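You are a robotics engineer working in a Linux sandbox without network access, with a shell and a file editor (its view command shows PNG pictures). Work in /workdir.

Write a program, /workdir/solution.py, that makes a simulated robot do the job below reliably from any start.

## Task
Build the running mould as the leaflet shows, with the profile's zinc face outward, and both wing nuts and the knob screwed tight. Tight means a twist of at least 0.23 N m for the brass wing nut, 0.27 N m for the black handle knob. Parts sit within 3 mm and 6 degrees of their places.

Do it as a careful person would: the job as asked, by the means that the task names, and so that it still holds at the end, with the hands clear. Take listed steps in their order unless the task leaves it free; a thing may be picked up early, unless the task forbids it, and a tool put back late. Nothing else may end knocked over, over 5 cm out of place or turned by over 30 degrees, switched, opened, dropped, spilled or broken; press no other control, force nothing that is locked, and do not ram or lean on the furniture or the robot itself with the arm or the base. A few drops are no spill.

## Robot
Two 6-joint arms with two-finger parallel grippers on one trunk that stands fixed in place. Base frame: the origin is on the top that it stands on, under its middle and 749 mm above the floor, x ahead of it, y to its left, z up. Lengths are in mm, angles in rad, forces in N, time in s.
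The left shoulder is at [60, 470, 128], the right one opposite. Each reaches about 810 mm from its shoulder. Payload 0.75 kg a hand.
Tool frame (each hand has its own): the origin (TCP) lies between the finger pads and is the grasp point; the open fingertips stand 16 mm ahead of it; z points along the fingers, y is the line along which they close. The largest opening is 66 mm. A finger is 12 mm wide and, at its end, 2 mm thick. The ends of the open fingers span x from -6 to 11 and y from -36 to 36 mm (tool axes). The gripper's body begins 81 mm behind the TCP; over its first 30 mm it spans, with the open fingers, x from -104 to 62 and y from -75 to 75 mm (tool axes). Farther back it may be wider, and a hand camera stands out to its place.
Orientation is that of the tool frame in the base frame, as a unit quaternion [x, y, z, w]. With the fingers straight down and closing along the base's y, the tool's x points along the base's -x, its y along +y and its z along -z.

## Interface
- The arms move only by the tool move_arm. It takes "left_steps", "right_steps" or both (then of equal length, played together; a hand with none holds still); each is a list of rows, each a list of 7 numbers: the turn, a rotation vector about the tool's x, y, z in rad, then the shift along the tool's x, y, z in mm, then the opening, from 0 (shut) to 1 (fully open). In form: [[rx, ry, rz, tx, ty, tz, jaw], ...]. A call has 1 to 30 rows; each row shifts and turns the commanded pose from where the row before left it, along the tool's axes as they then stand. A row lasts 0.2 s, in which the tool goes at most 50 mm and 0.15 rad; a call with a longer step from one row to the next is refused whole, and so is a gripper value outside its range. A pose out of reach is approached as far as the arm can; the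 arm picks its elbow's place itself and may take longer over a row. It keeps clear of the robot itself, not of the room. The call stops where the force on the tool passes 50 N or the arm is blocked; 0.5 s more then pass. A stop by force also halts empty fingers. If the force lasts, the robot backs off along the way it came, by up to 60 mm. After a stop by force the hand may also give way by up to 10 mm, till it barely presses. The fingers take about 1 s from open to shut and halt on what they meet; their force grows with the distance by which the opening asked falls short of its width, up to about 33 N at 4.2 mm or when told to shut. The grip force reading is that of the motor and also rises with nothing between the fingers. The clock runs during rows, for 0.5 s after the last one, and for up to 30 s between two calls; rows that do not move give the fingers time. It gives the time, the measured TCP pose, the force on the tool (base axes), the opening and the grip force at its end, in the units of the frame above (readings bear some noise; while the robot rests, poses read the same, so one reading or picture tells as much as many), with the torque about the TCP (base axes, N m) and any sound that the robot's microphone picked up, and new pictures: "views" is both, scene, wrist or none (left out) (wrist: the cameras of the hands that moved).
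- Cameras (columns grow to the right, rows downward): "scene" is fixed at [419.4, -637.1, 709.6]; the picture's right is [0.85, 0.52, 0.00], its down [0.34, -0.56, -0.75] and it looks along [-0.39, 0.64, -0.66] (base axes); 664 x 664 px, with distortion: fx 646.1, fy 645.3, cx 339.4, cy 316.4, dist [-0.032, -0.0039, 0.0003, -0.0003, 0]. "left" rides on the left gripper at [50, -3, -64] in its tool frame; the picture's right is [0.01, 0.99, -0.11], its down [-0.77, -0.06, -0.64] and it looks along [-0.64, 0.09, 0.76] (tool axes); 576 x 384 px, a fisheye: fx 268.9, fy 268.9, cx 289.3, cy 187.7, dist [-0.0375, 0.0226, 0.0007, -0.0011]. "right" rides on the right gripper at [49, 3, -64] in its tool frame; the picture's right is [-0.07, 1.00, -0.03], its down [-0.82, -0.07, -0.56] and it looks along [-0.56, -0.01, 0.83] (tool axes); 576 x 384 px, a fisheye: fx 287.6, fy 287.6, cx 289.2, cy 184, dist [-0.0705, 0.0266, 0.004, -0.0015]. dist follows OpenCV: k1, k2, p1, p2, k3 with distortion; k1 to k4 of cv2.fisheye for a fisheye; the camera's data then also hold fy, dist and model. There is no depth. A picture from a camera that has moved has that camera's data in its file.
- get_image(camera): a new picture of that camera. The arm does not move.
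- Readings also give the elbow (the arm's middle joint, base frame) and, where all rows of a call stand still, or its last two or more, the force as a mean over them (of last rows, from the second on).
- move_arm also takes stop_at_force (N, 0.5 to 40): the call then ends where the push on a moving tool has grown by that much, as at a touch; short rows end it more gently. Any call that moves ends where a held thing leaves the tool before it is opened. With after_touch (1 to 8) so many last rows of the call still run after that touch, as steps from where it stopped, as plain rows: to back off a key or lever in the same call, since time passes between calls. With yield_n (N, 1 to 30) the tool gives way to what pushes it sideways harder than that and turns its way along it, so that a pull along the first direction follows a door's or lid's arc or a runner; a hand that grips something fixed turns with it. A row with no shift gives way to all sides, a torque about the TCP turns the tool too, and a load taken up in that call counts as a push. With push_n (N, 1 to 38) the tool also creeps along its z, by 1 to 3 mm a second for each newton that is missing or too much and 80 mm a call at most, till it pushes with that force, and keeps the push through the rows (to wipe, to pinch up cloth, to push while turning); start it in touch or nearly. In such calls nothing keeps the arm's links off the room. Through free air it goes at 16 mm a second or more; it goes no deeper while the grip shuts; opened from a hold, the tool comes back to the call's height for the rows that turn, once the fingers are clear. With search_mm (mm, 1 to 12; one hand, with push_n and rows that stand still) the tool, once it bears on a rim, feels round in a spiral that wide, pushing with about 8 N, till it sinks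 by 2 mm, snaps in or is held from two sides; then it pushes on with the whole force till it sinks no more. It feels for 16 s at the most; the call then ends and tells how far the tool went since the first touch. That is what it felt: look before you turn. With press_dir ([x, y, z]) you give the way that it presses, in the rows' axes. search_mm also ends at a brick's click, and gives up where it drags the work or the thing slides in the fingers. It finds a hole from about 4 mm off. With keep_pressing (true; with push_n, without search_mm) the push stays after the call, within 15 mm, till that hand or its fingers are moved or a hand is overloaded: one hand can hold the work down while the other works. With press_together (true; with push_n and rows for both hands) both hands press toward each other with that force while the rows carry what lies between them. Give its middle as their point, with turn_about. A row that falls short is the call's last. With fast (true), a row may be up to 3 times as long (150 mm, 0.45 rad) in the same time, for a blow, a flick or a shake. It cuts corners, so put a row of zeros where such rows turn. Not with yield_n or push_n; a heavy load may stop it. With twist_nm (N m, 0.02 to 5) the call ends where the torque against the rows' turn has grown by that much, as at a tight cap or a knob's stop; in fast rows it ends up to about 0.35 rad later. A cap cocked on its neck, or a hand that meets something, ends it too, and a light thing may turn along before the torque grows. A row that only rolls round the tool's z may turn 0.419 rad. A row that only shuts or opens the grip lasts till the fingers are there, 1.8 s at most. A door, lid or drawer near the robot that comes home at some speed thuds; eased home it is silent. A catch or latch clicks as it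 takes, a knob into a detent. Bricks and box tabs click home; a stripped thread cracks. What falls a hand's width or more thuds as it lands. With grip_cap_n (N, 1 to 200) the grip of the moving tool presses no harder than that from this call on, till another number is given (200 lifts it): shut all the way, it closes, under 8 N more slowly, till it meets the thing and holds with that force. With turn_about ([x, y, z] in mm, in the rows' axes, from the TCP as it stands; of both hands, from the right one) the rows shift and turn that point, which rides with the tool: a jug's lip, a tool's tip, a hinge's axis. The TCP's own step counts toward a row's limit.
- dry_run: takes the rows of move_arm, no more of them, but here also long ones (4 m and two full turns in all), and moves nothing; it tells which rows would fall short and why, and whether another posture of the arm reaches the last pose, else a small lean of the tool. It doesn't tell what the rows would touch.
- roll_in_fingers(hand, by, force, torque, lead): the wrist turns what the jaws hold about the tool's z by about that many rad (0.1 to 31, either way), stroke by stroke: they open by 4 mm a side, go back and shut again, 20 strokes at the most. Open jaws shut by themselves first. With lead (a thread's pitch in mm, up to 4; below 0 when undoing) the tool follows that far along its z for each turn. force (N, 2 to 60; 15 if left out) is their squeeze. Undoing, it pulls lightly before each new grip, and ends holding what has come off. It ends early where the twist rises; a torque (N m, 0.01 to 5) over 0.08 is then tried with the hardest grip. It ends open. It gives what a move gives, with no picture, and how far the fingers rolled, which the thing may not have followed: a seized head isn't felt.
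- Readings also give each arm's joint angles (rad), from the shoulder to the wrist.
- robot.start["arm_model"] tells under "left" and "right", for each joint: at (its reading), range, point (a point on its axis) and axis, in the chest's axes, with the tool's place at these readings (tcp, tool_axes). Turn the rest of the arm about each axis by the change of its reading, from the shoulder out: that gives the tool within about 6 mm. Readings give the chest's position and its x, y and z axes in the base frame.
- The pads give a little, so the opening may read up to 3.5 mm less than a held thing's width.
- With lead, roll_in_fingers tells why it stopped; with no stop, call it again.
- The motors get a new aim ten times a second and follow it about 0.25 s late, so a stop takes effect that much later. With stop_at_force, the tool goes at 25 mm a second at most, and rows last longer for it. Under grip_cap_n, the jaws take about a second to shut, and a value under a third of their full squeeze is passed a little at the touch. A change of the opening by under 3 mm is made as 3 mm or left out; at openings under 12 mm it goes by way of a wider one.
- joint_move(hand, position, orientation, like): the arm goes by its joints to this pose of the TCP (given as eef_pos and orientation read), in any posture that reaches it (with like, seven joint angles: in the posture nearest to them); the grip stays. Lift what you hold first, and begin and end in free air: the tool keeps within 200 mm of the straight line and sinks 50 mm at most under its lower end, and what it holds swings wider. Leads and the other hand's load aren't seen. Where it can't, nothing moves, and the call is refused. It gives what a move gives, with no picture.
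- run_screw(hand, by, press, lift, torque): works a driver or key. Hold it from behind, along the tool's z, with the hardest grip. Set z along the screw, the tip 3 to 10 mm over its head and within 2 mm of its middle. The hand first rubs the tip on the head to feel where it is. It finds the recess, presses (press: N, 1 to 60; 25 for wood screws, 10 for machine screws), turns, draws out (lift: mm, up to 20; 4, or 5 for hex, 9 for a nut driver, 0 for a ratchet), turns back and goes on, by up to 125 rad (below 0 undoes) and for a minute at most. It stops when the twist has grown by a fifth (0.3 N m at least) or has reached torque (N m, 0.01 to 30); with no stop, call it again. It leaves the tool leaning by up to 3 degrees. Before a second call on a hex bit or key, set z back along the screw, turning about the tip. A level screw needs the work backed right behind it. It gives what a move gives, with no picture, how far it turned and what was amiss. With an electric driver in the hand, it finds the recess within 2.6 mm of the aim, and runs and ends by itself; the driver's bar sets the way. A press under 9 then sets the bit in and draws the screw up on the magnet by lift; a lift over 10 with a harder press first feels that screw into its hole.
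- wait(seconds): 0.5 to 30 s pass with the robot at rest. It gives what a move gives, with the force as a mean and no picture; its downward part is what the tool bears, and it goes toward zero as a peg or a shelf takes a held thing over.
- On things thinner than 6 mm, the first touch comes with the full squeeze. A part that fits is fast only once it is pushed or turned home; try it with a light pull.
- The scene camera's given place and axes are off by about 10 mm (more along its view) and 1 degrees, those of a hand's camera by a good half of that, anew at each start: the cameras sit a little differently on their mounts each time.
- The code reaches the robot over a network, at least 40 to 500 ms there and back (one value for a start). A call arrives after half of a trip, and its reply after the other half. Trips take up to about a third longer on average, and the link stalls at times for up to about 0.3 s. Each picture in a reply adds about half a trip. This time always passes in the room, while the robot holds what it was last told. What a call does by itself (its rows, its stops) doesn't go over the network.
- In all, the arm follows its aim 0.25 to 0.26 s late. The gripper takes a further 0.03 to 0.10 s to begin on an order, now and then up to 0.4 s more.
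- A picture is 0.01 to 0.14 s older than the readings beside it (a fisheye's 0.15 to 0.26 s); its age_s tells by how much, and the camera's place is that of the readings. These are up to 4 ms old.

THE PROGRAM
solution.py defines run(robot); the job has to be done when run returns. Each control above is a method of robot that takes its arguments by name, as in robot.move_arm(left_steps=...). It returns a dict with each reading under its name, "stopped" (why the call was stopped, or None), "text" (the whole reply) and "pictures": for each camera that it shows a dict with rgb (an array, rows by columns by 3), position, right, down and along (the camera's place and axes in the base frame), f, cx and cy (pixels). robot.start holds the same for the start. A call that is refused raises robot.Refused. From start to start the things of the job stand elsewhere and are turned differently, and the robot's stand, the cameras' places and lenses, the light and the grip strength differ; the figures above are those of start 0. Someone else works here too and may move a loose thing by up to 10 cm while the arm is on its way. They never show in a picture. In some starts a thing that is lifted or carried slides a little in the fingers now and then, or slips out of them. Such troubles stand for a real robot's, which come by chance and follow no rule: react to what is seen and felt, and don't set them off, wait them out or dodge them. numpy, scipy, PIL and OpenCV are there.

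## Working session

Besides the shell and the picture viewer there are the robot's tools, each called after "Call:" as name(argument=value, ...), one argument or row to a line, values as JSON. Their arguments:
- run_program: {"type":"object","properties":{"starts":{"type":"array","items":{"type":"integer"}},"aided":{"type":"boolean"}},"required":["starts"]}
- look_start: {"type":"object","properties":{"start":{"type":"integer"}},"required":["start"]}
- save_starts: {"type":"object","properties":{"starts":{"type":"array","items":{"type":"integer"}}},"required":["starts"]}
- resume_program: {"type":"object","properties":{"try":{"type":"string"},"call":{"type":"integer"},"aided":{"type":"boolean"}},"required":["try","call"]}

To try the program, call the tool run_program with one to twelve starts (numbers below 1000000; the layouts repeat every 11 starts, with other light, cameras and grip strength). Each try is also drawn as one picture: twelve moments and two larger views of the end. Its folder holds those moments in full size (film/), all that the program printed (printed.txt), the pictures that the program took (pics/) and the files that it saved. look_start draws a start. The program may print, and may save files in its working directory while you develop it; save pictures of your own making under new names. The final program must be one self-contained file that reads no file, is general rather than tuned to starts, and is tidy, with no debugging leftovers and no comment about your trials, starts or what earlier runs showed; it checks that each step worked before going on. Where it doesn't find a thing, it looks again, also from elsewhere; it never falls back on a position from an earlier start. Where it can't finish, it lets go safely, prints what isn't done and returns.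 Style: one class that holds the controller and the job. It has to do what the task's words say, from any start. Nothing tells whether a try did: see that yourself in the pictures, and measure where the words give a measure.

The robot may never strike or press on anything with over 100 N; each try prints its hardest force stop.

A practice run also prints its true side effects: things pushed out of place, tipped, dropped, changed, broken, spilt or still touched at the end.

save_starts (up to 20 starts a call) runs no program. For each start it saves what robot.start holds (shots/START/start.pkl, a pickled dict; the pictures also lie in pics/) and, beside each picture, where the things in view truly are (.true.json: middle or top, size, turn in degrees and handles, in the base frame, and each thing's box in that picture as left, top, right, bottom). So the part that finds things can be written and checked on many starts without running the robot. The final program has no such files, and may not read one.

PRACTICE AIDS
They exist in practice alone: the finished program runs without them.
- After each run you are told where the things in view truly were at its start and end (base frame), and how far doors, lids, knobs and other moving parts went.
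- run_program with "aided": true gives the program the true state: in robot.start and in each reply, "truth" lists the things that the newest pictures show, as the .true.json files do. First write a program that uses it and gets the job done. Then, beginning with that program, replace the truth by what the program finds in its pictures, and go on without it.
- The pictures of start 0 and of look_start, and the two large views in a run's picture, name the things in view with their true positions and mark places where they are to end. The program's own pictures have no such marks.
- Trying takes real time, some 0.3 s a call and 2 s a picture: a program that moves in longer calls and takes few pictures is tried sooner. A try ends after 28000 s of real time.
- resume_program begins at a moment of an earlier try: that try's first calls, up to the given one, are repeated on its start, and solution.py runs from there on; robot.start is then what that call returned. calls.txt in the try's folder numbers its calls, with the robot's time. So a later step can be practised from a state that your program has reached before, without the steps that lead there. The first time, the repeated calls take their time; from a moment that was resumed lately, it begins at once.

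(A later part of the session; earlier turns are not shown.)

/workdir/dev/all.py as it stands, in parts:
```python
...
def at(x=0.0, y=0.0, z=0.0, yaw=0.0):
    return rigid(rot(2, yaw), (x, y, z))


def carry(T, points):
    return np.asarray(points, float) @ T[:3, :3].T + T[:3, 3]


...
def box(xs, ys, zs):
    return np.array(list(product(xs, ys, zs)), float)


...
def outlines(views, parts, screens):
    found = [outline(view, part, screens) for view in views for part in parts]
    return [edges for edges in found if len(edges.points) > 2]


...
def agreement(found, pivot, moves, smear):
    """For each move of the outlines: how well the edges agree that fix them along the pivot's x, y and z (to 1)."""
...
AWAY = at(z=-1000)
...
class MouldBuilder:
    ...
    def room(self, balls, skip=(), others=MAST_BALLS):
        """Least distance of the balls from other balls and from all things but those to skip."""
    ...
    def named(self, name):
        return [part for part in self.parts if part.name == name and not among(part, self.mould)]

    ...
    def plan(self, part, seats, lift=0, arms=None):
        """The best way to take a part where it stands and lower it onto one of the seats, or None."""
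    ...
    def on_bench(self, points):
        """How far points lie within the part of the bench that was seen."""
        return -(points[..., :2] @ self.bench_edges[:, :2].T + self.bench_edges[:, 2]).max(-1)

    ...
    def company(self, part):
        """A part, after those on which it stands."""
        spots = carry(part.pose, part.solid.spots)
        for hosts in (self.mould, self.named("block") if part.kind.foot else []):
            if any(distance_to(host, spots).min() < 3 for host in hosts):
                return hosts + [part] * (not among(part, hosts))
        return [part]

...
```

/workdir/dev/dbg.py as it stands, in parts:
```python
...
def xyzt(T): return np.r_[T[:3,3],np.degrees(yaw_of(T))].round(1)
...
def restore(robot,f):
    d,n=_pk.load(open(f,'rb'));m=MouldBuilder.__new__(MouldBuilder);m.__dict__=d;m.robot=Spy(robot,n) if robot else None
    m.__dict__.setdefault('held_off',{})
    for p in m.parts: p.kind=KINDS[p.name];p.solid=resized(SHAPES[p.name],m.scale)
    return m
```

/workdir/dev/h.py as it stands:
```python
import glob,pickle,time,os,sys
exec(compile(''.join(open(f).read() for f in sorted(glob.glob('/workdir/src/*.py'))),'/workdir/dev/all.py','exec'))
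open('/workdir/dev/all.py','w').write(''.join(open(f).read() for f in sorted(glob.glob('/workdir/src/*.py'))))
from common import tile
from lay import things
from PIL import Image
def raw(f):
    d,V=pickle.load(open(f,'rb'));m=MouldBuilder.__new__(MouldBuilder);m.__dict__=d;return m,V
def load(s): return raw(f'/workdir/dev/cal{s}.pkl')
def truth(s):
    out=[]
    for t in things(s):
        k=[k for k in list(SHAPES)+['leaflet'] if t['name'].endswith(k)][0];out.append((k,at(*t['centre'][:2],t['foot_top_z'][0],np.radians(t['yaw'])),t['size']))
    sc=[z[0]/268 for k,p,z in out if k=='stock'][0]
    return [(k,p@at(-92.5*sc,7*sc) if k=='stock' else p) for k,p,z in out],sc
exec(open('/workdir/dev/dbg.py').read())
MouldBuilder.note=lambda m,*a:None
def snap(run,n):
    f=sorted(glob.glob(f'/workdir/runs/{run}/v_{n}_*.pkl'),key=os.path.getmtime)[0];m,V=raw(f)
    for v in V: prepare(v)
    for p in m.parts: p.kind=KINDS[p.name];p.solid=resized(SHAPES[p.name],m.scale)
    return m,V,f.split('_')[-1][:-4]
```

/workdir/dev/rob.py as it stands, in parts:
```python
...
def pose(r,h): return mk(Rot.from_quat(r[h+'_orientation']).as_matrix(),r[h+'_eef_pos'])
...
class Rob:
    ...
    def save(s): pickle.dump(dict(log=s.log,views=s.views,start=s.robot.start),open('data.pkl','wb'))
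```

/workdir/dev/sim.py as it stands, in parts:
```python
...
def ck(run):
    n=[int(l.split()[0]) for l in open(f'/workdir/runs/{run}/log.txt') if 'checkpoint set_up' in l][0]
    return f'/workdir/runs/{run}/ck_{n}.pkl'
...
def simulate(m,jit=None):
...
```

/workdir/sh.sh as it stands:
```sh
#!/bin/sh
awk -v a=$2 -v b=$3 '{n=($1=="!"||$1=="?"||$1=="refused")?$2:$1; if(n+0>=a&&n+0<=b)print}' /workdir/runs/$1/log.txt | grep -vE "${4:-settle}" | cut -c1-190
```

```bash
cd /workdir && ./sh.sh 037_start48 405 480 'settle|lower' | head -40; cat dev/v.py; cat src/03_edges.py
```

```text
  405 follow block 4 1.21 [-0.4 0.3 0.0 0.0 -0.0 -0.1]
  405 relocated block [233.1 -169.6 -2.2 111.9]
  422 follow plate 4 0.61 [-0.7 0.4 0.1 -0.1 0.3 0.7]
  422 relocated plate [227.4 -156.3 1.7 -67.6]
  426 follow block 1 1.04 [0.3 -0.1 -0.7 0.1 -0.1 -0.1]
  430 follow block 1 0.97 [-0.0 -0.0 -0.7 0.0 -0.1 -0.1]
  444 grip 4.20 4.71 32.80
  448 watcher True [-69.7 -183.9 -59.3]
  450 TRUE plate [222.0, -156.0, 95.0] yaw -68.00 tilt 1
  455 follow plate 2 1.08 [0.4 0.3 0.2 -0.0 0.4 0.1]
  455 follow plate 2 1.07 [0.3 0.3 -4.6 -0.1 0.5 0.1]
  455 follow plate 2 0.40 [0.5 -0.9 -3.2 -1.2 0.8 -0.2]
  455 follow plate 2 0.19 [0.6 0.5 2.2 0.0 0.2 2.0]
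  455 follow plate 2 0.24 [0.7 0.7 0.2 -1.5 0.4 1.5]
  455 follow plate 2 0.26 [0.6 1.8 0.6 -0.8 0.3 -0.0]
  455 follow plate 2 1.08 [0.0 0.0 -0.0 0.0 0.1 -0.0]
  455 sunk -0.96
  455 take plate None right tilt 0.00 0.01
  461 watcher True [-66.0 -122.3 -70.2]
  463 TRUE plate [274.0, -78.0, 140.0] yaw -50.00 tilt 0
  465 follow plate 2 0.95 [-0.2 -0.1 0.2 0.1 0.1 -0.0]
  465 follow slipper 2 0.77 [-0.5 -0.3 0.2 -0.0 -0.1 0.0]
  465 off [-1.2 -0.1 88.5 -1.2 -0.1 87.9] [6.8 -2.2 0.4]
  479 TRUE plate [274.0, -80.0, 134.0] yaw -50.00 tilt 0
from h import *
ims=[]
for n in sys.argv[2:]:
    m,V,name=snap(sys.argv[1],n)
    ims+=[draw(v,m.parts,1.25) for v in V]
tile(ims,2,'a.png')
# ---------------------------------------------------------------- edges in pictures


def fingers(tool, gap):
    return [Record(solid=solid, pose=tool @ at(y=side * gap / 2)) for side, solid in FINGERS.items()]


def open_field(lens, mount, gap):
    """Mask of the pixels that show neither the dark rim of the lens nor the hand's own fingers."""
    mask = np.ones(lens["rgb"].shape[:2], np.uint8)
    rows, columns = np.indices(mask.shape)
    radius = np.hypot(columns - lens["cx"], rows - lens["cy"]).astype(int)
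    lit = np.bincount(radius.ravel(), blur(lens["rgb"], 1).max(2).ravel() > 16) / np.bincount(radius.ravel()).clip(1)
    mask[radius > np.flatnonzero(lit > 0.3).max(initial=0) - 4] = 0
    mix = np.linspace(0, 1, 9)[:, None, None, None]
    for finger in fingers(inv(mount), gap):
        for piece in finger.solid.pieces:
            points = carry(finger.pose, (mix * piece[:, None] + (1 - mix) * piece).reshape(-1, 3))
            points = points[points[:, 2] > 0.25 * norm(points, axis=1)]
            cv2.fillConvexPoly(mask, cv2.convexHull(project(lens, points).round().astype(np.int32)), 0)
    return cv2.erode(mask, np.ones((7, 7)), borderValue=0)


def slopes(image):
    return [cv2.Scharr(image, -1, 1 - k, k) / 32 for k in (0, 1)]


def doubled(x, y):
    """A direction with its angle doubled, so that opposite directions count alike."""
    return np.stack([x * x - y * y, 2 * x * y], -1)


def tone(view):
    return blur(view.lens["rgb"].astype(np.float32), 0.8)


def prepare(view):
    """Adds to a view its colour slopes, the slope that mere grain gives, and a map of the edges' directions."""
    view.mask = open_field(view.lens, view.arm.mount, view.gap)
    gain = 10000 * cv2.dilate(view.mask, np.ones((3, 3))).astype(np.float32) / (blur(tone(view).mean(2), 8) + 20)
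    slope = np.array(slopes(tone(view))) * gain[..., None]
    energy = (slope**2).sum((0, 3))
    view.slope, view.grain = slope.astype(np.int16), 1.5 * np.median(energy[view.mask > 0])**0.5 + 40
    view.edges = doubled(*slope).sum(2) / (blur(energy, 1.5) + view.grain**2)[..., None]


def outline(view, part, screens):
    """The part's edge points that a view shows past the screens: places, pixels and normals in the picture."""
    solid, eye = part.solid, view.T[:3, 3]
    facing = (solid.normals * (carry(inv(part.pose), eye) - solid.points)[:, None]).sum(2) > 0
    index = np.flatnonzero(np.where(solid.rounded, facing[:, 0] != facing[:, 1], facing.any(1)))
    points = carry(part.pose, solid.points[index])
    pixels = pixels_of(view, points)
    along = pixels_of(view, points + 0.1 * solid.tangents[index] @ part.pose[:3, :3].T) - pixels
    depth = norm(points - eye, axis=1)
    length = 10 * norm(along, axis=1) * depth / view.lens["f"]
    seen = (sample(view.mask, pixels[None])[0] > 0) & (length > 0.25)
    ahead = unit(points[seen] - eye) @ (view.balls[:, :3] - eye).T
    inside = norm(view.balls[:, :3] - eye, axis=1)**2 - ahead**2 < view.balls[:, 3]**2
    seen[seen] = ~(inside & (ahead > 0) & (ahead < depth[seen, None])).any(1)
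    for screen in [part] + [thing for thing in screens + view.screens if thing is not part]:
        back = inv(screen.pose)
        seen[seen] = ~blocked(screen.solid, carry(back, points[seen]), carry(back, eye), -0.05 if screen is part else 0.3)
        if not seen.any():
            break
    points, pixels, across = points[seen], pixels[seen], unit(along[seen])[:, ::-1] * (1, -1)
    rates = np.stack([10 * ((pixels_of(view, points + 0.1 * axis) - pixels) * across).sum(1) for axis in np.eye(3)], 1)
    return Record(view=view, index=index[seen], points=points, pixels=pixels, across=across, rates=rates,
                  length=length[seen].clip(0, 1))


def outlines(views, parts, screens):
    found = [outline(view, part, screens) for view in views for part in parts]
    return [edges for edges in found if len(edges.points) > 2]


def nearest_edges(edges, reach):
    """Offset (pixels) of the likeliest edge within reach of each point, and how distinct it is (0 to 1)."""
    view, across = edges.view, edges.across
    if view.slope is None:
        return np.zeros(len(across)), np.full(len(across), 0.7)
    offsets = np.arange(-np.ceil(reach) - 0.5, np.ceil(reach) + 0.6, 0.5)
    spots = edges.pixels[:, None] + offsets[:, None] * across[:, None]
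    along = (across[:, ::-1] * (1, -1))[:, None]
    profile = norm(sum(sample(view.slope[k], spots + shift * along) * across[:, k, None, None]
                       for shift in (-1.5, 0, 1.5) for k in (0, 1)), axis=2) / 3
    left, top, right = profile[:, :-2], profile[:, 1:-1], profile[:, 2:]
    distinct = top**2 / (top**2 + view.grain**2) * ((top > left) & (top >= right))
    best = (distinct * top**0.3 * np.exp(-(offsets[1:-1] / reach)**2)).argmax(1)
    left, top, right, distinct = (a[np.arange(len(best)), best] for a in (left, top, right, distinct))
    peak = 0.25 * (right - left) / np.maximum(2 * top - left - right, 1e-9)
    return offsets[best + 1] + peak.clip(-0.25, 0.25), distinct


def body_rates(edges, pivot):
    """Pixels by which each edge point moves along its normal as its part shifts and turns in a frame."""
    rates = edges.rates @ pivot[:3, :3]
    return np.hstack([rates, np.cross(carry(inv(pivot), edges.points), rates)])


def moved(pivot, step):
    return pivot @ nudge(np.eye(4), step) @ inv(pivot)


def mounted(part, seat, play=1.0):
    """A part of the mould, as a body to fit within its play about a seat."""
    pivot = at(*seat[:3, 3], yaw_of(part.pose))
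    return Record(parts=[part], pivot=pivot, step=differ(inv(pivot) @ part.pose, at()), loose=np.full(6, 0.7),
                  spread=play * np.array([0.6, 0.6, 0.4, 0.004, 0.004, 0.1 if part.name == "nut" else 0.007]))


def agreement(found, pivot, moves, smear):
    """For each move of the outlines: how well the edges agree that fix them along the pivot's x, y and z (to 1)."""
    total, weight = np.zeros((len(moves), 3)), np.full(3, 1e-9)
    for edges in found:
        points = edges.points.astype(np.float32) @ moves[:, :3, :3].transpose(0, 2, 1) + moves[:, None, :3, 3]
        field = blur(edges.view.edges, smear) if smear else edges.view.edges
        response = (sample(field, pixels_of(edges.view, points)) * doubled(*edges.across.T)).sum(2)
        share = (edges.rates @ pivot[:3, :3])**2 * edges.length[:, None]
        total, weight = total + response @ share, weight + share.sum(0)
    return total / weight


def support(views, parts, screens):
    """How well the pictures bear out the parts' poses: about 0 if they aren't there, and up to 1 if they are."""
    found = outlines(views, parts, screens)
    agree = agreement(found, parts[0].pose, np.eye(4, dtype=np.float32)[None], 0)[0]
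    return (agree.min() + agree.mean()) / 2 * min(1, sum(len(edges.points) for edges in found) / 25)


def hunt(views, body, screens, smears=(3, 1.5, 1)):
    """Moves a body, within its spread, to where a random search finds its edges best borne out."""
    found = outlines(views, body.parts, screens)
    best, scatter = np.zeros(6), np.diag(body.spread)
    for smear in smears:
        steps = np.vstack([best, best + RANDOM.normal(size=(200, 6)) @ scatter])
        moves = np.array([moved(body.pivot, step) for step in steps], np.float32)
        merit = agreement(found, body.pivot, moves, smear).mean(1) - 0.002 * ((steps / body.spread)**2).sum(1)
        elite = steps[np.argsort(-merit)[:12]]
        best, scatter = elite[0], 0.6 * np.linalg.cholesky(np.cov(elite.T) + 0.02 * scatter.T @ scatter).T
    body.step = best
    for part in body.parts:
        part.pose = moved(body.pivot, best) @ part.pose


def fit(views, bodies, screens, reaches=(4, 3, 2, 2), resize=False):
    """Fits the bodies' edges to the views. Returns the covariance of their steps, and the factor on their size."""
    spread = np.r_[np.ravel([body.spread for body in bodies]), np.ravel([view.doubt for view in views]),
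                   0.03 if resize else 1e-9]
    total = np.r_[np.ravel([body.step for body in bodies]), np.zeros(6 * len(views) + 1)]
    views = [Record(**vars(view), slots=6 * (len(bodies) + k) + np.arange(6)) for k, view in enumerate(views)]
    for reach in reaches:
        system = np.column_stack([np.diag(spread**-2), -total * spread**-2])
        for b, body in enumerate(bodies):
            for edges in outlines(views, body.parts, screens):
                miss, distinct = nearest_edges(edges, reach)
                weight = np.sqrt(distinct * edges.length / (1 + (3 * miss / reach)**2)) / 1.2
                rates = np.column_stack([body_rates(edges, body.pivot), -body_rates(edges, edges.view.T),
                                         (edges.rates * (edges.points - body.parts[0].pose[:3, 3])).sum(1)])
                add_rows(system, np.r_[6 * b:6 * b + 6, edges.view.slots, len(total) - 1], rates * weight[:, None], miss * weight)
        step = np.linalg.solve(system[:, :-1], system[:, -1])
        total += step
        for view in views:
            view.T = moved(view.T, step[view.slots]) @ view.T
        for b, body in enumerate(bodies):
            body.step = total[6 * b:6 * b + 6]
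            for part in body.parts:
                part.pose = moved(body.pivot, step[6 * b:6 * b + 6]) @ part.pose
                part.solid = resized(part.solid, 1 + step[-1]) if resize else part.solid
    return inv(system[:, :-1])[:6 * len(bodies), :6 * len(bodies)], 1 + total[-1]


def edge_plan(views, grid):
    """The directions of the edges that the views agree on at a level grid's height."""
    total, weight = np.zeros(grid.shape[:2] + (2,), np.float32), np.full(grid.shape[:2], 0.2, np.float32)
    for view in views:
        pixels = pixels_of(view, grid)
        drop = np.float32(max(view.T[2, 3] - grid[0, 0, 2], 1))
        share = sample(view.mask, pixels) * (drop / norm(grid - view.T[:3, 3].astype(np.float32), axis=2))**4
        direction = unit(doubled(*slopes(sample(tone(view), pixels))).sum(2))
        total += direction * (share * sample(norm(view.edges, axis=2), pixels))[..., None]
        weight += share
    return total / weight[..., None]


def correlate(plan, template):
    return cv2.filter2D(plan, -1, template, borderType=cv2.BORDER_CONSTANT)


def sightings(views, solid, height, foot, low, high, turns):
    """The likeliest upright poses of a solid in a rectangle of the bench, by its level edges at one height."""
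    step = 1.5
    grid = level_grid(low, high, foot + height, step)
    plan = blur(edge_plan(views, grid), 0.8)
    rim = (np.abs(solid.points[:, 2] - height) < 0.7) & (np.abs(solid.tangents[:, 2]) < 0.1)
    centre = at(*(solid.points[rim, :2].min(0) + solid.points[rim, :2].max(0)) / 2)
    half = int(norm(solid.points[rim, :2] - centre[:2, 3], axis=1).max() / step) + 2
    best, best_yaw = np.full(grid.shape[:2], -1.0), np.zeros(grid.shape[:2])
    for yaw in np.arange(90 if half > 20 else 1) * np.pi / 90:
        x, y, _ = (carry(at(yaw=yaw) @ inv(centre), solid.points[rim]) / step).round().astype(int).T + half
        template = np.zeros((2 * half + 1, 2 * half + 1, 2), np.float32)
        np.add.at(template, (y, x), -doubled(*(rot(2, yaw) @ solid.tangents[rim].T)[:2]))
        score = sum(correlate(plan[..., k], template[..., k]) for k in (0, 1))
        best, best_yaw = np.maximum(best, score), np.where(score > best, yaw, best_yaw)
    for _ in range(30):
        cell = np.unravel_index(best.argmax(), best.shape)
        yield [at(*grid[cell][:2], foot, best_yaw[cell] + turn) @ inv(centre) for turn in turns]
        best[norm(grid - grid[cell], axis=2) < 20] = -1


def leaflet_foot(views, bench):
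    """Pose of the leaflet's lower edge: a strip of paper that is paler than the bench before and beside it."""
    grid = level_grid((-520, -640), (680, 640), bench, 5)
    total, weight = np.zeros(grid.shape[:2], np.float32), np.full(grid.shape[:2], 0.5, np.float32)
    for name in {view.arm.name for view in views}:
        own = [(view, pixels_of(view, grid)) for view in views if view.arm.name == name]
        seen = np.array([sample(view.mask, pixels) > 0 for view, pixels in own])
        blue = np.log([sample(cv2.dilate(tone(view)[..., 2], np.ones((3, 3))), pixels) + 5 for view, pixels in own])
        total += ((blue - np.median(blue[seen & (norm(grid - (130, 0, 0), axis=2) < 200)])).clip(0) * seen).sum(0)
        weight += seen.sum(0)
    best, spread = [], level_grid((-280, -280), (281, 281), 0, 5)
    for yaw in np.radians(np.arange(0, 360, 2)):
        x, y, _ = np.moveaxis(carry(at(yaw=-yaw), spread), 2, 0)
        strip = (0 < y) & (y < 70)
        paper, before, beside = (correlate(total / weight, (area / area.sum()).astype(np.float32)) for area in (
            strip & (abs(x) < 205), (-40 < y) & (y < 0) & (abs(x) < 205), strip & (abs(abs(x) - 245) < 25)))
        away = grid - (130, 0, 0)
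        facing = (unit(away) @ rot(2, yaw)[:, 1] > 0.5) & (norm(away, axis=2) < 520)
        score = (2 * paper - before - beside) * facing
        best.append((score.max(), *grid.reshape(-1, 3)[score.argmax()], yaw))
    return at(*max(best)[1:])
```

```bash
cd /workdir/dev && python3 v.py 037_start48 362 426 && python3 - <<'EOF'
from h import *
m,V,_=snap('037_start48',362)
P=m.company(m.named('plate')[0]);print([p.name for p in P])
f=outlines(V,P,m.parts);print([len(e.points) for e in f],agreement(f,P[0].pose,np.eye(4,dtype=np.float32)[None],0))
for e in f: print(((e.rates@P[0].pose[:3,:3])**2*e.length[:,None]).sum(0))
EOF
```

```text
['block', 'plate']
[152, 182] [[-0.4   1.03  0.65]]
[  6.57 240.74  11.21]
[ 19.02 653.45   8.18]
```

View /workdir/dev/a.png

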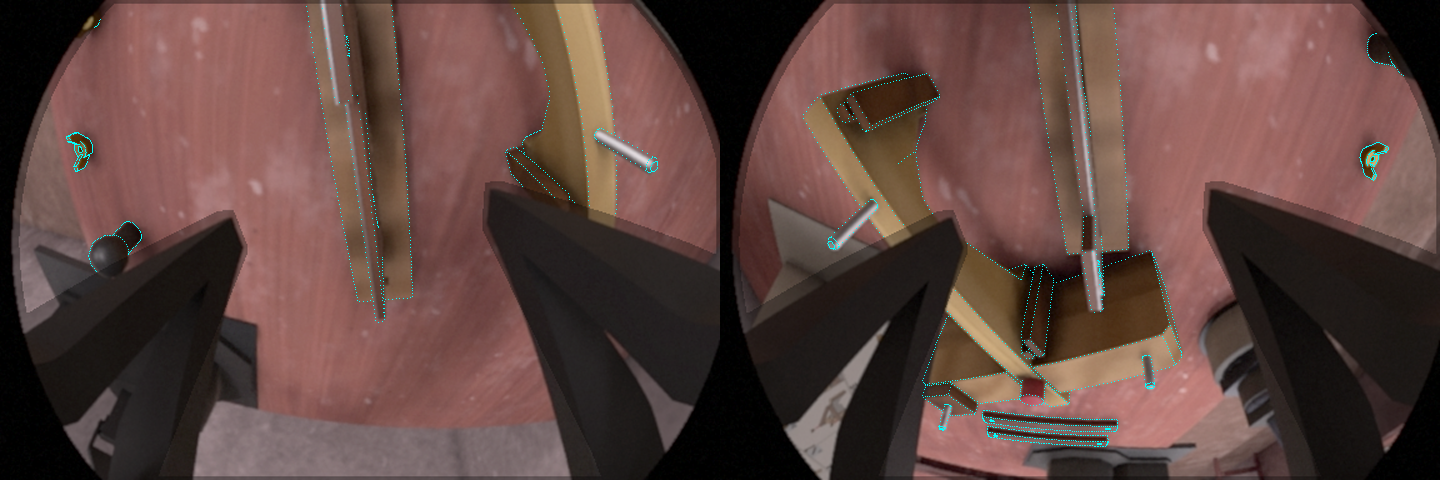

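```bash
cd /workdir/dev && cat > syn.py <<'EOF'
"""synthetic layouts for the planning sim"""
from sim import *
A={'block':(83,200,92,25,27,13),'b1':(41,-322,182,65,20,9),'b2':(100,-236,184,50,18,11),'knob':(162,314,0,50,45,0),
   'n1':(172,68,88,40,45,22),'n2':(226,175,94,25,36,24),'slipper':(70,-133,94,33,22,11),'stock':(-73,202,98,45,33,13)}
B={'block':(222,-140,-82,70,27,14),'b1':(190,340,5,50,15,12),'b2':(133,264,6,50,18,11),'knob':(53,-291,0,50,35,0),
   'n1':(43,-95,-105,35,30,22),'n2':(28,-188,-84,55,30,28),'slipper':(167,155,-94,30,22,11),'stock':(240,-253,-90,60,33,25)}
def make(seed):
    R=np.random.default_rng(seed);s=44+R.integers(11);typ=B if s%11 in(2,4,10) else A
    m=restore(None,ck(f'037_start{s}'));m.errand=None;m.site=[]
    for a in m.arms: a.mishaps=[]
    P={p.name:p for p in m.parts};P['b1'],P['b2']=m.named('brace');P['n1'],P['n2']=m.named('nut')
    rel={k:inv(P['block'].pose)@P[k].pose for k in('pin','plate')}
    if (rel['plate'][0,3]<0): rel={k:at(yaw=np.pi)@v for k,v in rel.items()}
    while True:
        for p in m.parts: p.pose=AWAY
        for k in('slipper','stock','block','b1','b2','n1','n2','knob'):
            for _ in range(200):
                x,y,a=np.array(typ[k][:3])+R.uniform(-1.75,1.75,3)*typ[k][3:];p=P[k]
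                if typ is B and k in('stock','block') and R.random()<.2: a+=180
                p.pose=at(x,y,m.bench,np.radians(a))@(at(-92.5*m.scale,7*m.scale) if k=='stock' else at())
                c=np.hstack([carry(p.pose,p.solid.points[::3]),np.zeros((len(p.solid.points[::3]),1))])
                if m.room(c,[p])>(22 if k[0] in 'nk' else 15) and m.on_bench(c).min()>0 and abs(c[:,1]).max()<(400 if k=='knob' else 385): break
            else: break
            if k=='block':
                for q in rel: P[q].pose=p.pose@rel[q]
        else: return m
def plot(m,W,o,site=True):
    px=lambda p:(o-.5*np.array(p)[...,1::-1]).astype(np.int32)
    def dr(t,c):
        for b in t.solid.boxes: cv2.polylines(W,[cv2.convexHull(px(carry(t.pose,box(*b.T))))],True,c)
    for t in m.parts+m.fixtures[:2]: dr(t,(0,0,0))
    for t in m.site: dr(t,(0,160,0))
    cv2.circle(W,px([0,0,0]),26,(0,0,255))
if __name__=='__main__':
    for seed in eval(sys.argv[1]):
        m=make(seed);t=time.time();r=simulate(m);print(seed,'%.2f'%m.scale,'%.0fs'%(time.time()-t),r,flush=True)
EOF
(timeout 3000 python3 syn.py "range(0,60)" > y1.txt 2>&1 & timeout 3000 python3 syn.py "range(60,120)" > y2.txt 2>&1 &) ; sleep 570; cat y1.txt y2.txt | cut -c1-230
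```

```text
0 0.99 14s *sli:r0.0/0 [186 -30 131] sto:l0.0/0 pin:l0.1/0 pla:l0.0/0 bra:r0.4/0 bra:r0.2/0 nut:l0.1/0 (l0.3) nut:l0.3/10 (r0.3) kno:l0.0/0 (l0.6)
1 0.93 19s *sli:r0.0/0 [ 215  -28 -141] sto:l0.5/10 pin:l0.1/0 pla:l0.5/10 bra:r0.2/0 bra:r0.0/0 nut:l0.1/0 (l0.4) nut:l0.6/20 (r0.4) kno:l0.6/20 (r0.5)
2 0.99 28s *sli:r0.0/0 [ 214   16 -140] sto:l0.0/0 pin:l0.0/0 pla:l0.1/0 bra:r0.2/0 bra:r1.4/30 nut:l0.1/0 (l0.3) nut:l0.4/10 (r0.3) kno:l0.5/10 (r0.5)
3 0.96 22s *nut:r0.1/0 *sli:r0.0/0 [ 185   15 -129] sto:l0.1/0 pin:l0.0/0 pla:l0.2/0 bra:r0.2/0 bra:r0.3/10 nut:l0.1/0 (l0.4) nut:r0.1/0 (r0.3) kno:l0.6/20 (r0.5)
4 1.00 23s *sli:r0.0/0 [200 -61  70] sto:l0.0/0 pin:r0.1/0 pla:l0.0/0 bra:r0.2/0 bra:r0.5/0 nut:l0.6/20 (r1.6) nut:l0.1/0 (l0.3) kno:l0.0/0 (l0.5)
5 1.00 24s *nut:l0.1/0 *sli:r0.0/0 [198 -45  70] sto:l0.0/0 pin:r0.1/0 pla:l0.0/0 bra:r0.2/0 bra:r0.5/0 nut:l0.6/20 (r1.6) nut:l0.1/0 (l0.4) kno:l0.0/0 (l0.5)
6 0.94 15s *sli:l0.0/0 [183  30 -51] sto:r0.0/0 pin:r0.0/0 pla:r0.0/0 bra:l0.2/0 bra:l0.0/0 nut:r0.1/0 (r0.3) nut:r0.6/20 (l0.4) kno:r0.0/0 (r0.6)
7 1.00 35s *sli:l0.0/0 [184  75 -50] sto:r0.0/0 pin:l0.2/0 pla:r0.0/0 bra:l0.2/0 bra:l0.7/0 nut:r0.1/0 (r0.3) nut:l0.5/10 (l0.7) kno:r0.5/20 (r0.5)
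8 1.00 22s *nut:l0.0/0 *sli:r0.0/0 [ 215   45 -130] sto:l0.0/0 pin:l0.1/0 pla:l0.0/0 bra:r0.2/0 bra:r0.0/0 nut:l0.1/0 (l0.3) nut:l0.2/0 (r0.3) kno:l0.4/10 (r0.5)
9 0.94 11s *sli:l0.0/0 [186  45 -69] sto:r0.0/0 pin:r0.1/0 pla:r0.0/0 bra:l0.2/0 bra:l0.0/0 nut:r0.1/0 (r0.3) nut:r0.6/20 (l1.6) kno:r0.0/0 (r0.5)
10 0.96 20s *nut:l0.0/0 *sli:r0.1/0 [185 -44 140] sto:l0.0/0 pin:l0.1/0 pla:l0.0/0 bra:r0.2/0 bra:r0.0/0 nut:l0.1/0 (l0.4) nut:l0.6/20 (r0.3) kno:l0.3/10 (r1.2)
11 0.97 25s *nut:l0.0/0 *sli:r0.0/0 [ 184   32 -130] sto:l0.0/0 pin:l0.0/0 pla:l0.0/0 bra:r0.2/0 bra:r0.7/10 nut:l0.1/0 (l0.4) nut:l0.1/0 (r0.3) kno:l0.5/10 (r0.7)
12 1.03 19s *sli:r0.0/0 [ 185   30 -130] sto:l0.0/0 pin:l0.1/0 pla:l0.1/0 bra:r0.2/0 bra:r0.0/0 nut:l0.1/0 (l0.3) nut:l0.3/10 (r0.3) kno:l0.6/20 (r0.6)
13 0.99 18s *nut:l0.0/0 *sli:r0.0/0 [ 201   46 -130] sto:l0.0/0 pin:l0.0/0 pla:l0.0/0 bra:r0.2/0 bra:r0.0/0 nut:l0.1/0 (l0.3) nut:l0.1/0 (r0.3) kno:l0.3/10 (r0.5)
14 0.97 32s *nut:l0.0/0 *sli:r0.0/0 [186 -31  59] sto:l0.0/0 pin:l0.0/0 pla:l0.0/0 bra:r0.2/0 ~bra:r0.4/10 bra:r0.2/0 nut:l0.5/10 (r0.6) nut:l0.3/10 (l0.5) kno:l0.0/0 (l0.5)
15 1.00 17s *sli:l0.0/0 [187  59 -50] sto:r0.0/0 pin:r0.3/10 pla:r0.0/0 bra:l0.2/0 bra:l0.0/0 nut:r0.1/0 (r0.3) nut:r0.8/30 (l0.3) kno:r0.0/0 (r0.5)
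16 0.93 31s *nut:l0.3/0 *sli:r0.0/0 [ 215   45 -139] sto:l0.0/0 pin:l0.0/0 pla:l0.0/0 bra:r0.2/0 bra:r0.0/0 nut:l0.1/0 (l0.4) nut:l0.1/0 (r0.4) kno:l0.1/0 (r0.6)
17 0.96 24s *nut:l0.0/0 *sli:r0.0/0 [ 186   31 -130] sto:l0.0/0 pin:l0.0/0 pla:l0.0/0 bra:r0.2/0 bra:r0.0/0 nut:l0.1/0 (l0.4) nut:l0.1/0 (r0.3) kno:l0.4/10 (r0.6)
18 0.99 18s *sli:r0.0/0 [214 -59 140] sto:l0.0/0 pin:l0.3/10 pla:l0.0/0 bra:r0.2/0 bra:r0.1/0 nut:l0.1/0 (l0.4) nut:l0.6/20 (r0.3) kno:l0.0/0 (l0.9)
19 1.03 16s *nut:r0.0/0 *sli:r0.0/0 [200 -58 140] sto:l0.0/0 pin:l0.3/10 pla:l0.1/0 bra:r0.2/0 bra:r0.0/0 nut:r0.1/0 (l0.3) nut:l0.6/20 (r0.3) kno:l0.0/0 (r0.8)
20 0.99 6s *nut:r0.0/0 *sli:r0.0/0 [ 170   62 -100] sto:l0.2/0 pin:l0.0/0 pla:l0.1/0 bra:r0.2/0 bra:r1.3/30 nut:l0.1/0 (r0.8) nut:r0.3/10 (l1.0) kno:l0.6/20 (r0.5)
21 0.98 33s *sli:r0.0/0 [ 276  -15 -161] sto:l0.2/0 pin:l0.2/0 pla:l0.0/0 bra:r0.2/0 bra:r0.5/20 nut:l0.3/0 (l0.4) nut:l0.8/20 (r0.6) kno:l0.3/10 (r0.5)
22 0.96 6s *sli:r0.0/0 [ 201  -15 -141] sto:l0.4/10 pin:l0.0/0 pla:l0.3/10 bra:r0.2/0 bra:r0.0/0 nut:l0.1/0 (l0.4) nut:l0.6/20 (r0.3) kno:l0.6/20 (r0.5)
23 1.05 13s *nut:l0.0/0 *sli:r0.0/0 [ 201   30 -131] sto:l0.0/0 pin:l0.1/0 pla:l0.1/0 bra:r0.2/0 bra:r0.4/10 nut:l0.1/0 (l0.3) nut:l0.2/0 (r0.3) kno:l0.6/20 (r0.4)
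24 0.94 16s *sli:l0.0/0 [184  45 -80] sto:r0.1/0 pin:l0.0/0 pla:r0.1/0 bra:l0.2/0 bra:l0.0/0 nut:r0.1/0 (r0.4) nut:r0.6/20 (l1.7) kno:r0.0/0 (r0.6)
25 0.93 24s *sli:r0.0/0 [ 201  -45 -140] sto:l0.6/20 pin:l0.2/0 pla:l0.7/20 bra:r0.2/0 bra:r0.3/0 nut:l0.1/0 (l0.4) nut:r0.3/0 (r0.4) kno:l0.8/30 (r0.5)
26 0.99 20s *sli:r0.0/0 [216 -30 150] sto:l0.0/0 pin:l0.1/0 pla:l0.0/0 bra:r0.3/0 bra:r0.8/20 nut:l0.1/0 (l0.4) nut:l0.6/20 (r0.3) kno:l0.0/0 (r0.7)
60 0.97 31s *nut:l0.0/0 *sli:r0.0/0 [184 -30  61] sto:l0.0/0 pin:l0.0/0 pla:l0.0/0 bra:r0.2/0 ~bra:r0.5/20 bra:r0.2/0 nut:l0.4/10 (r1.7) nut:l0.3/10 (l0.5) kno:l0.0/0 (l0.5)
61 0.94 9s *sli:l0.0/0 [185  31 -60] sto:r0.0/0 pin:l0.1/0 pla:r0.0/0 bra:l0.2/0 bra:l0.7/10 nut:r0.1/0 (r0.3) nut:r0.6/20 (l0.6) kno:r0.0/0 (r0.6)
62 0.94 17s *sli:l0.0/0 [186  44 -49] sto:r0.0/0 pin:r0.1/0 pla:r0.0/0 bra:l0.2/0 bra:l0.0/0 nut:r0.1/0 (r0.3) nut:l0.3/10 (l0.3) kno:r0.0/0 (r0.6)
63 0.93 47s *nut:l0.5/10 *sli:r0.0/0 [ 198   44 -131] sto:l0.0/0 pin:l0.0/0 pla:l0.0/0 bra:r0.2/0 ~bra:r0.3/10 bra:r0.0/0 nut:l0.1/0 (l0.4) nut:l0.1/0 (r0.3) kno:l0.3/10 (r0.6)
64 0.93 21s *sli:r0.0/0 [ 230  -15 -150] sto:l0.6/0 pin:l0.1/0 pla:l0.1/0 bra:r0.2/0 bra:r0.0/0 nut:l0.1/0 (l0.4) nut:r0.2/0 (r0.4) kno:l0.4/10 (r0.6)
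65 0.97 31s *sli:r0.0/0 [ 170  -46 -140] sto:l0.8/20 pin:l0.1/0 pla:l0.6/20 bra:r0.2/0 bra:r0.5/0 nut:l0.1/0 (l0.5) nut:r0.3/10 (r0.5) kno:l0.9/30 (r0.5)
66 1.00 20s *sli:l0.0/0 [259 -29 150] sto:r0.0/0 pin:r0.0/0 pla:r0.1/0 bra:l0.2/0 bra:l0.3/0 nut:r0.4/10 (l0.6) nut:r0.1/0 (r0.3) kno:r0.2/0 (l0.5)
67 0.96 22s *sli:r0.0/0 [ 244  -61 -170] sto:l1.6/10 pin:r0.1/0 pla:l0.4/0 bra:r0.2/0 bra:r0.0/0 nut:l0.1/0 (l0.4) nut:r0.4/10 (r0.4) kno:l0.4/10 (r0.6)
68 0.93 27s *nut:l0.0/0 *sli:r0.0/0 [ 200   46 -130] sto:l0.0/0 pin:l0.0/0 pla:l0.0/0 bra:r0.2/0 bra:r0.0/0 nut:l0.1/0 (l0.4) nut:l0.1/0 (r0.3) kno:l0.3/10 (r0.6)
69 1.05 5s FAIL there is no room to build the mould
70 1.00 13s *nut:l0.3/10 *sli:r0.0/0 [ 187   43 -120] sto:l0.0/0 pin:l0.0/0 pla:l0.1/0 bra:r0.2/0 bra:r0.2/0 nut:l0.1/0 (l0.3) nut:l0.4/10 (r0.3) kno:l0.5/20 (r0.5)
71 1.00 6s *sli:l0.0/0 [214  60 -50] sto:r0.0/0 pin:r0.3/10 pla:r0.0/0 bra:l0.2/0 bra:l0.0/0 nut:r0.2/0 (r0.6) nut:r1.5/20 (l0.3) kno:r0.0/0 (r0.5)
72 1.00 10s *sli:l0.0/0 [200  29 -99] sto:r0.0/0 pin:r0.1/0 pla:r0.0/0 bra:l0.2/0 bra:l0.4/10 nut:r0.1/0 (r0.8) nut:r0.4/10 (l0.5) kno:r0.0/0 (r0.5)
73 0.99 3s *nut:l0.0/0 *sli:r0.0/0 [ 216   30 -140] sto:l0.0/0 pin:l0.0/0 pla:l0.0/0 bra:r0.2/0 bra:r0.3/0 nut:l0.1/0 (l0.3) nut:l0.3/10 (r0.3) kno:l0.4/10 (r0.5)
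74 1.01 11s *sli:l0.0/0 [213  44 -90] sto:r0.0/0 pin:l0.0/0 pla:r0.2/0 bra:l0.2/0 bra:l0.3/0 nut:r0.1/0 (r0.3) nut:r0.7/20 (l0.5) kno:r0.0/0 (r0.5)
75 1.00 19s *sli:r0.0/0 [ 186   29 -120] sto:l0.0/0 pin:l0.0/0 pla:l0.3/0 bra:r0.2/0 bra:r0.0/0 nut:l0.1/0 (l0.3) nut:l0.1/0 (r0.3) kno:l0.6/20 (r0.5)
76 1.03 3s *sli:r0.0/0 [ 199  -45 -150] sto:l0.7/20 pin:r0.1/0 pla:l0.7/20 bra:r0.2/0 ~bra:r0.2/0 bra:r0.0/0 nut:l0.1/0 (l0.3) nut:r0.6/10 (r0.3) kno:l0.8/30 (r0.4)
77 1.05 20s *nut:l0.0/0 *sli:r0.0/0 [184 -45 110] sto:l0.0/0 pin:l0.2/0 pla:l0.3/0 bra:r0.2/0 bra:r0.5/0 nut:l0.1/0 (l0.3) nut:l0.4/0 (r0.3) kno:l0.6/20 (l0.4)
78 0.96 23s *sli:r0.0/0 [ 168  -29 -140] sto:l0.4/10 pin:l0.0/0 pla:l0.7/10 bra:r0.2/0 bra:r0.5/0 nut:l0.1/0 (l0.4) nut:r0.3/0 (r0.3) kno:l0.8/20 (r0.8)
79 0.97 21s *sli:r0.0/0 [200 -47 140] sto:l0.0/0 pin:l0.3/0 pla:l0.0/0 bra:r0.2/0 bra:r0.0/0 nut:l0.0/0 (l0.4) nut:l0.6/20 (r0.3) kno:l0.0/0 (r0.7)
80 0.99 3s *nut:l0.0/0 *sli:r0.0/0 [213 -32 150] sto:l0.0/0 pin:l0.1/0 pla:l0.0/0 bra:r0.2/0 bra:r0.0/0 nut:l0.1/0 (l0.4) nut:l0.6/20 (r0.3) kno:l0.1/0 (r0.7)
81 1.05 2s FAIL there is no room to build the mould
82 1.00 24s *nut:l0.0/0 *sli:r0.0/0 [ 215   61 -130] sto:l0.0/0 pin:l0.0/0 pla:l0.0/0 bra:r0.2/0 bra:r0.5/0 nut:l0.1/0 (l0.3) nut:l0.1/0 (r0.3) kno:l0.3/10 (r0.5)
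83 0.96 15s *sli:r0.0/0 [ 201    0 -140] sto:l0.1/0 pin:l0.0/0 pla:l0.1/0 bra:r0.2/0 bra:r0.4/10 nut:l0.1/0 (l0.4) nut:l0.4/10 (r0.3) kno:l0.6/20 (r0.6)
84 1.00 37s *sli:r0.0/0 [ 262  -15 -160] sto:l0.1/0 pin:l0.1/0 pla:l0.1/0 bra:r0.2/0 ~bra:r0.3/10 bra:r0.0/0 nut:l0.1/0 (l0.3) nut:l0.8/20 (r0.6) kno:l0.3/10 (r0.5)
85 1.00 18s *nut:r0.0/0 *sli:r0.0/0 [ 229   59 -141] sto:l0.0/0 pin:l0.0/0 pla:l0.0/0 bra:r0.4/0 bra:r0.0/0 nut:l0.3/10 (l0.3) nut:r0.1/0 (r0.3) kno:l0.0/0 (l1.0)
86 1.00 8s *sli:l0.0/0 [185  29 -80] sto:r0.0/0 pin:r0.1/0 pla:r0.0/0 bra:l0.2/0 bra:l0.2/0 nut:r0.1/0 (r0.6) nut:r0.3/10 (l1.5) kno:r0.0/0 (r0.5)
87 1.03 3s *nut:l0.0/0 *sli:r0.0/0 [171 -59  71] sto:l0.0/0 pin:r0.1/0 pla:l0.1/0 bra:r0.2/0 bra:r0.0/0 nut:l0.6/20 (r1.5) nut:l0.1/0 (l0.4) kno:l0.0/0 (l0.4)
88 0.93 28s *sli:r0.0/0 [ 185  -15 -140] sto:l0.7/0 pin:l0.4/10 pla:l0.3/10 bra:r0.2/0 bra:r0.3/10 nut:l0.1/0 (l0.4) nut:r0.3/0 (r0.4) kno:l0.5/20 (r0.6)
89 0.99 10s *nut:l0.0/0 *sli:r0.0/0 [ 214   44 -141] sto:l0.0/0 pin:l0.0/0 pla:l0.0/0 bra:r0.2/0 bra:r0.0/0 nut:l0.1/0 (l0.3) nut:l0.2/0 (r0.3) kno:l0.3/0 (r0.5)
90 1.00 29s *nut:r0.0/0 *sli:r0.0/0 [ 201   15 -129] sto:l0.1/0 pin:l0.0/0 pla:l0.4/10 bra:r0.2/0 ~bra:r0.0/0 bra:r0.0/0 nut:l0.1/0 (l0.3) nut:r0.1/0 (r0.3) kno:l0.6/20 (r0.5)
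91 0.96 4s *nut:r0.0/0 *sli:r0.0/0 [202 -15 150] sto:l0.0/0 pin:l0.1/0 pla:l0.0/0 bra:r0.3/0 bra:r0.0/0 nut:l0.1/0 (l0.4) nut:r0.1/0 (r0.3) kno:l0.3/10 (r0.9)
92 0.94 6s *sli:l0.0/0 [185  45 -69] sto:r0.0/0 pin:l0.0/0 pla:r0.0/0 bra:l0.2/0 bra:l0.3/0 nut:l0.1/0 (r0.3) nut:r0.6/20 (l1.6) kno:r0.0/0 (r0.5)
93 1.00 5s *sli:l0.0/0 [201  45 -49] sto:r0.0/0 pin:r0.3/0 pla:r0.0/0 bra:l0.2/0 bra:l0.0/0 nut:r0.1/0 (r0.3) nut:r0.7/20 (l0.3) kno:r0.0/0 (r0.5)
94 1.05 7s *nut:l0.3/0 *sli:r0.0/0 [200 -45 141] sto:l0.0/0 pin:l0.2/0 pla:l0.1/0 bra:r0.2/0 bra:r0.3/0 nut:l0.1/0 (l0.3) nut:l0.6/20 (r0.3) kno:l0.0/0 (r1.0)
95 0.94 4s *sli:l0.0/0 [276 -15 160] sto:r0.0/0 pin:r0.0/0 pla:r0.0/0 bra:l0.2/0 bra:l0.1/0 nut:r0.6/20 (l0.6) nut:r0.4/10 (r0.3) kno:r0.0/0 (l0.6)
```

```bash
cd /workdir/dev; cat > why.py <<'EOF'
from syn import *
seeds=list(map(int,sys.argv[1:]))
W=np.full((380*((len(seeds)+1)//2),1200,3),255,np.uint8)
for i,s in enumerate(seeds):
    m=make(s);plot(m,W,np.array([300+600*(i%2),220+380*(i//2)]));cv2.putText(W,str(s),(20+600*(i%2),30+380*(i//2)),0,.8,(0,0,0))
    print(s,[(p.name,xyzt(p.pose)) for p in m.parts if not m.plan(p,[p.pose]) and p.name!='block'],xyzt(m.fixtures[2].pose))
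Image.fromarray(W).save('a.png')
EOF
sleep 420; cat y1.txt y2.txt | wc -l; grep -h FAIL y1.txt y2.txt; python3 why.py $(grep -h FAIL y1.txt y2.txt | cut -d' ' -f1)
```

```text
113
69 1.05 5s FAIL there is no room to build the mould
81 1.05 2s FAIL there is no room to build the mould
69 [('nut', array([111.5,  -7.9,  -8.6,  90.9]))] [-170.  -180.    -8.6   90. ]
81 [('slipper', array([  36.7, -101.3,   -8.6,   98.3]))] [-170.  -180.    -8.6   90. ]
```

View /workdir/dev/a.png

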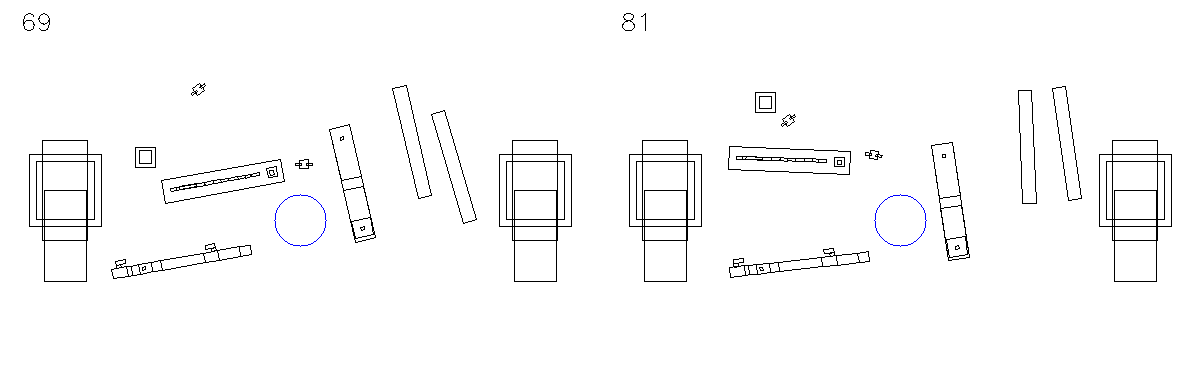

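```bash
cd /workdir; cat dev/y1.txt dev/y2.txt | wc -l; grep -h FAIL dev/y1.txt dev/y2.txt; for d in runs/02[6-9]_* runs/03[0-7]_*; do grep -H MISHAP $d/log.txt 2>/dev/null | sed 's/runs\///; s/\/log.txt: *//' | awk -F'MISHAP' '{if(!s[$2]++) print $1 $2}'; done | cut -c1-110
```

```text
120
69 1.05 5s FAIL there is no room to build the mould
81 1.05 2s FAIL there is no room to build the mould
029_start22705  the brace isn't where it should be
029_start221129  no hand can move a part that has to be moved
029_start23163  the nut isn't where it should be
029_start25251  the stock doesn't show over the mould
029_start25565  the left arm was stopped on its way
029_start25716  the plate is nowhere to be seen
029_start281284  no hand can move a part that has to be moved
029_start29289  the left arm can't reach its work
029_start30307  the right hand doesn't get to its place
029_start30318  the right arm was stopped
029_start30324  the right arm was stopped on its way
029_start30605  the part has slipped out of the fingers
029_start301510  the knob doesn't go in
029_start311079  the knob doesn't show over the mould
029_start311213  the knob is nowhere to be seen
031_start33598  the profile plate doesn't show over the mould
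031_start34478  the profile plate doesn't show over the mould
031_start34479  the left arm was stopped
031_start35370  the part has slipped out of the fingers
031_start38595  the right arm was stopped on its way
031_start39448  the plate isn't where it should be
031_start43346  the plate isn't where it should be
037_start44240  the nut isn't where it should be
037_start46497  the left arm was stopped on its way
037_start48362  the plate isn't where it should be
037_start49114  no hand can move a part that has to be moved
```

```bash
cd /workdir && for x in "029_start22 705" "029_start23 163" "031_start39 448" "031_start43 346"; do set -- $x; echo "== $1"; n=$(grep -E "^ +$2 TRUE" runs/$1/log.txt); echo "$n"; for k in $(echo "$n" | awk '{print $3}' | sort -u); do grep -E "TRUE $k" runs/$1/log.txt | awk -v n=$2 '$1<n' | tail -3; done; done; for x in "031_start33 598" "031_start34 478" "031_start35 370" "031_start38 595"; do set -- $x; echo "== $1"; ./sh.sh $1 $(($2-25)) $(($2+30)) 'settle|lower|follow|checkp' ; done
```

```text
== 029_start22
  705 TRUE brace [65.0, -325.0, -3.0] yaw -178.00 tilt 0
  643 TRUE brace [-25.0, -332.0, -3.0] yaw -179.00 tilt 0
  650 TRUE brace [268.0, 6.0, 102.0] yaw 98.00 tilt 0
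  660 TRUE brace [268.0, 6.0, 86.0] yaw 98.00 tilt 0
== 029_start23
  163 TRUE nut [195.0, 60.0, 3.0] yaw 105.00 tilt 0
  10 TRUE nut [188.0, -3.0, 3.0] yaw 103.00 tilt 0
  10 TRUE nut [236.0, 223.0, 3.0] yaw 90.00 tilt 0
== 031_start39

== 031_start43

== 031_start33
  577 grip 4.20 5.25 33.40
   ! 579 move_arm stopped in row 1 (left hand): the held thing left the tool; the commanded pose is now the measured one
  581 watcher True [-131.5 100.9 -122.5]
  587 sunk 1.22
  587 take plate None left tilt 0.00 0.06
  594 watcher True [127.5 -92.8 -72.4]
  598 MISHAP the profile plate doesn't show over the mould
  624 relocated slipper [198.2 -74.2 -8.8 70.4]
== 031_start34
  453 TRUE plate [122.0, 172.0, 95.0] yaw -92.00 tilt 1
  457 sunk -2.83
  457 take plate None left tilt 0.00 0.02
  464 watcher True [71.1 -96.2 -51.9]
  466 TRUE plate [238.0, 70.0, 133.0] yaw 69.00 tilt 0
  468 off [-0.7 -2.2 82.6 -0.7 -3.5 82.6] [-5.0 -14.1 -8.1]
  476 TRUE plate [235.0, 72.0, 49.0] yaw 70.00 tilt 0
  478 MISHAP the profile plate doesn't show over the mould
   ! 479 joint_move stopped (left hand): the held thing left the tool; the commanded pose is now the measured one
  479 MISHAP the left arm was stopped
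  504 relocated slipper [185.4 -31.8 -5.1 70.0]
== 031_start35
  345 rest True 2 [0.5 -0.5 -0.6]
  369 grip 3.90 5.02 30.70
   ! 370 move_arm stopped in row 8 (right hand): the held thing left the tool; the commanded pose is now the measured one
  370 MISHAP the part has slipped out of the fingers
  397 relocated slipper [304.9 -28.1 -2.0 160.1]
== 031_start38
  570 rest True 2 [0.5 -0.5 0.4 0.5 -0.4 -0.3]
  591 grip 23.10 24.25 32.90
  594 TRUE brace [-49.0, -326.0, 1.0] yaw 166.00 tilt 0
  594 sunk -2.98
  594 take brace None right tilt 0.00 0.15
   ! 595 move_arm stopped in row 1 (right hand): the held thing left the tool; the commanded pose is now the measured one
  595 MISHAP the right arm was stopped on its way
  621 relocated slipper [243.1 -28.3 -4.6 -160.2]
```

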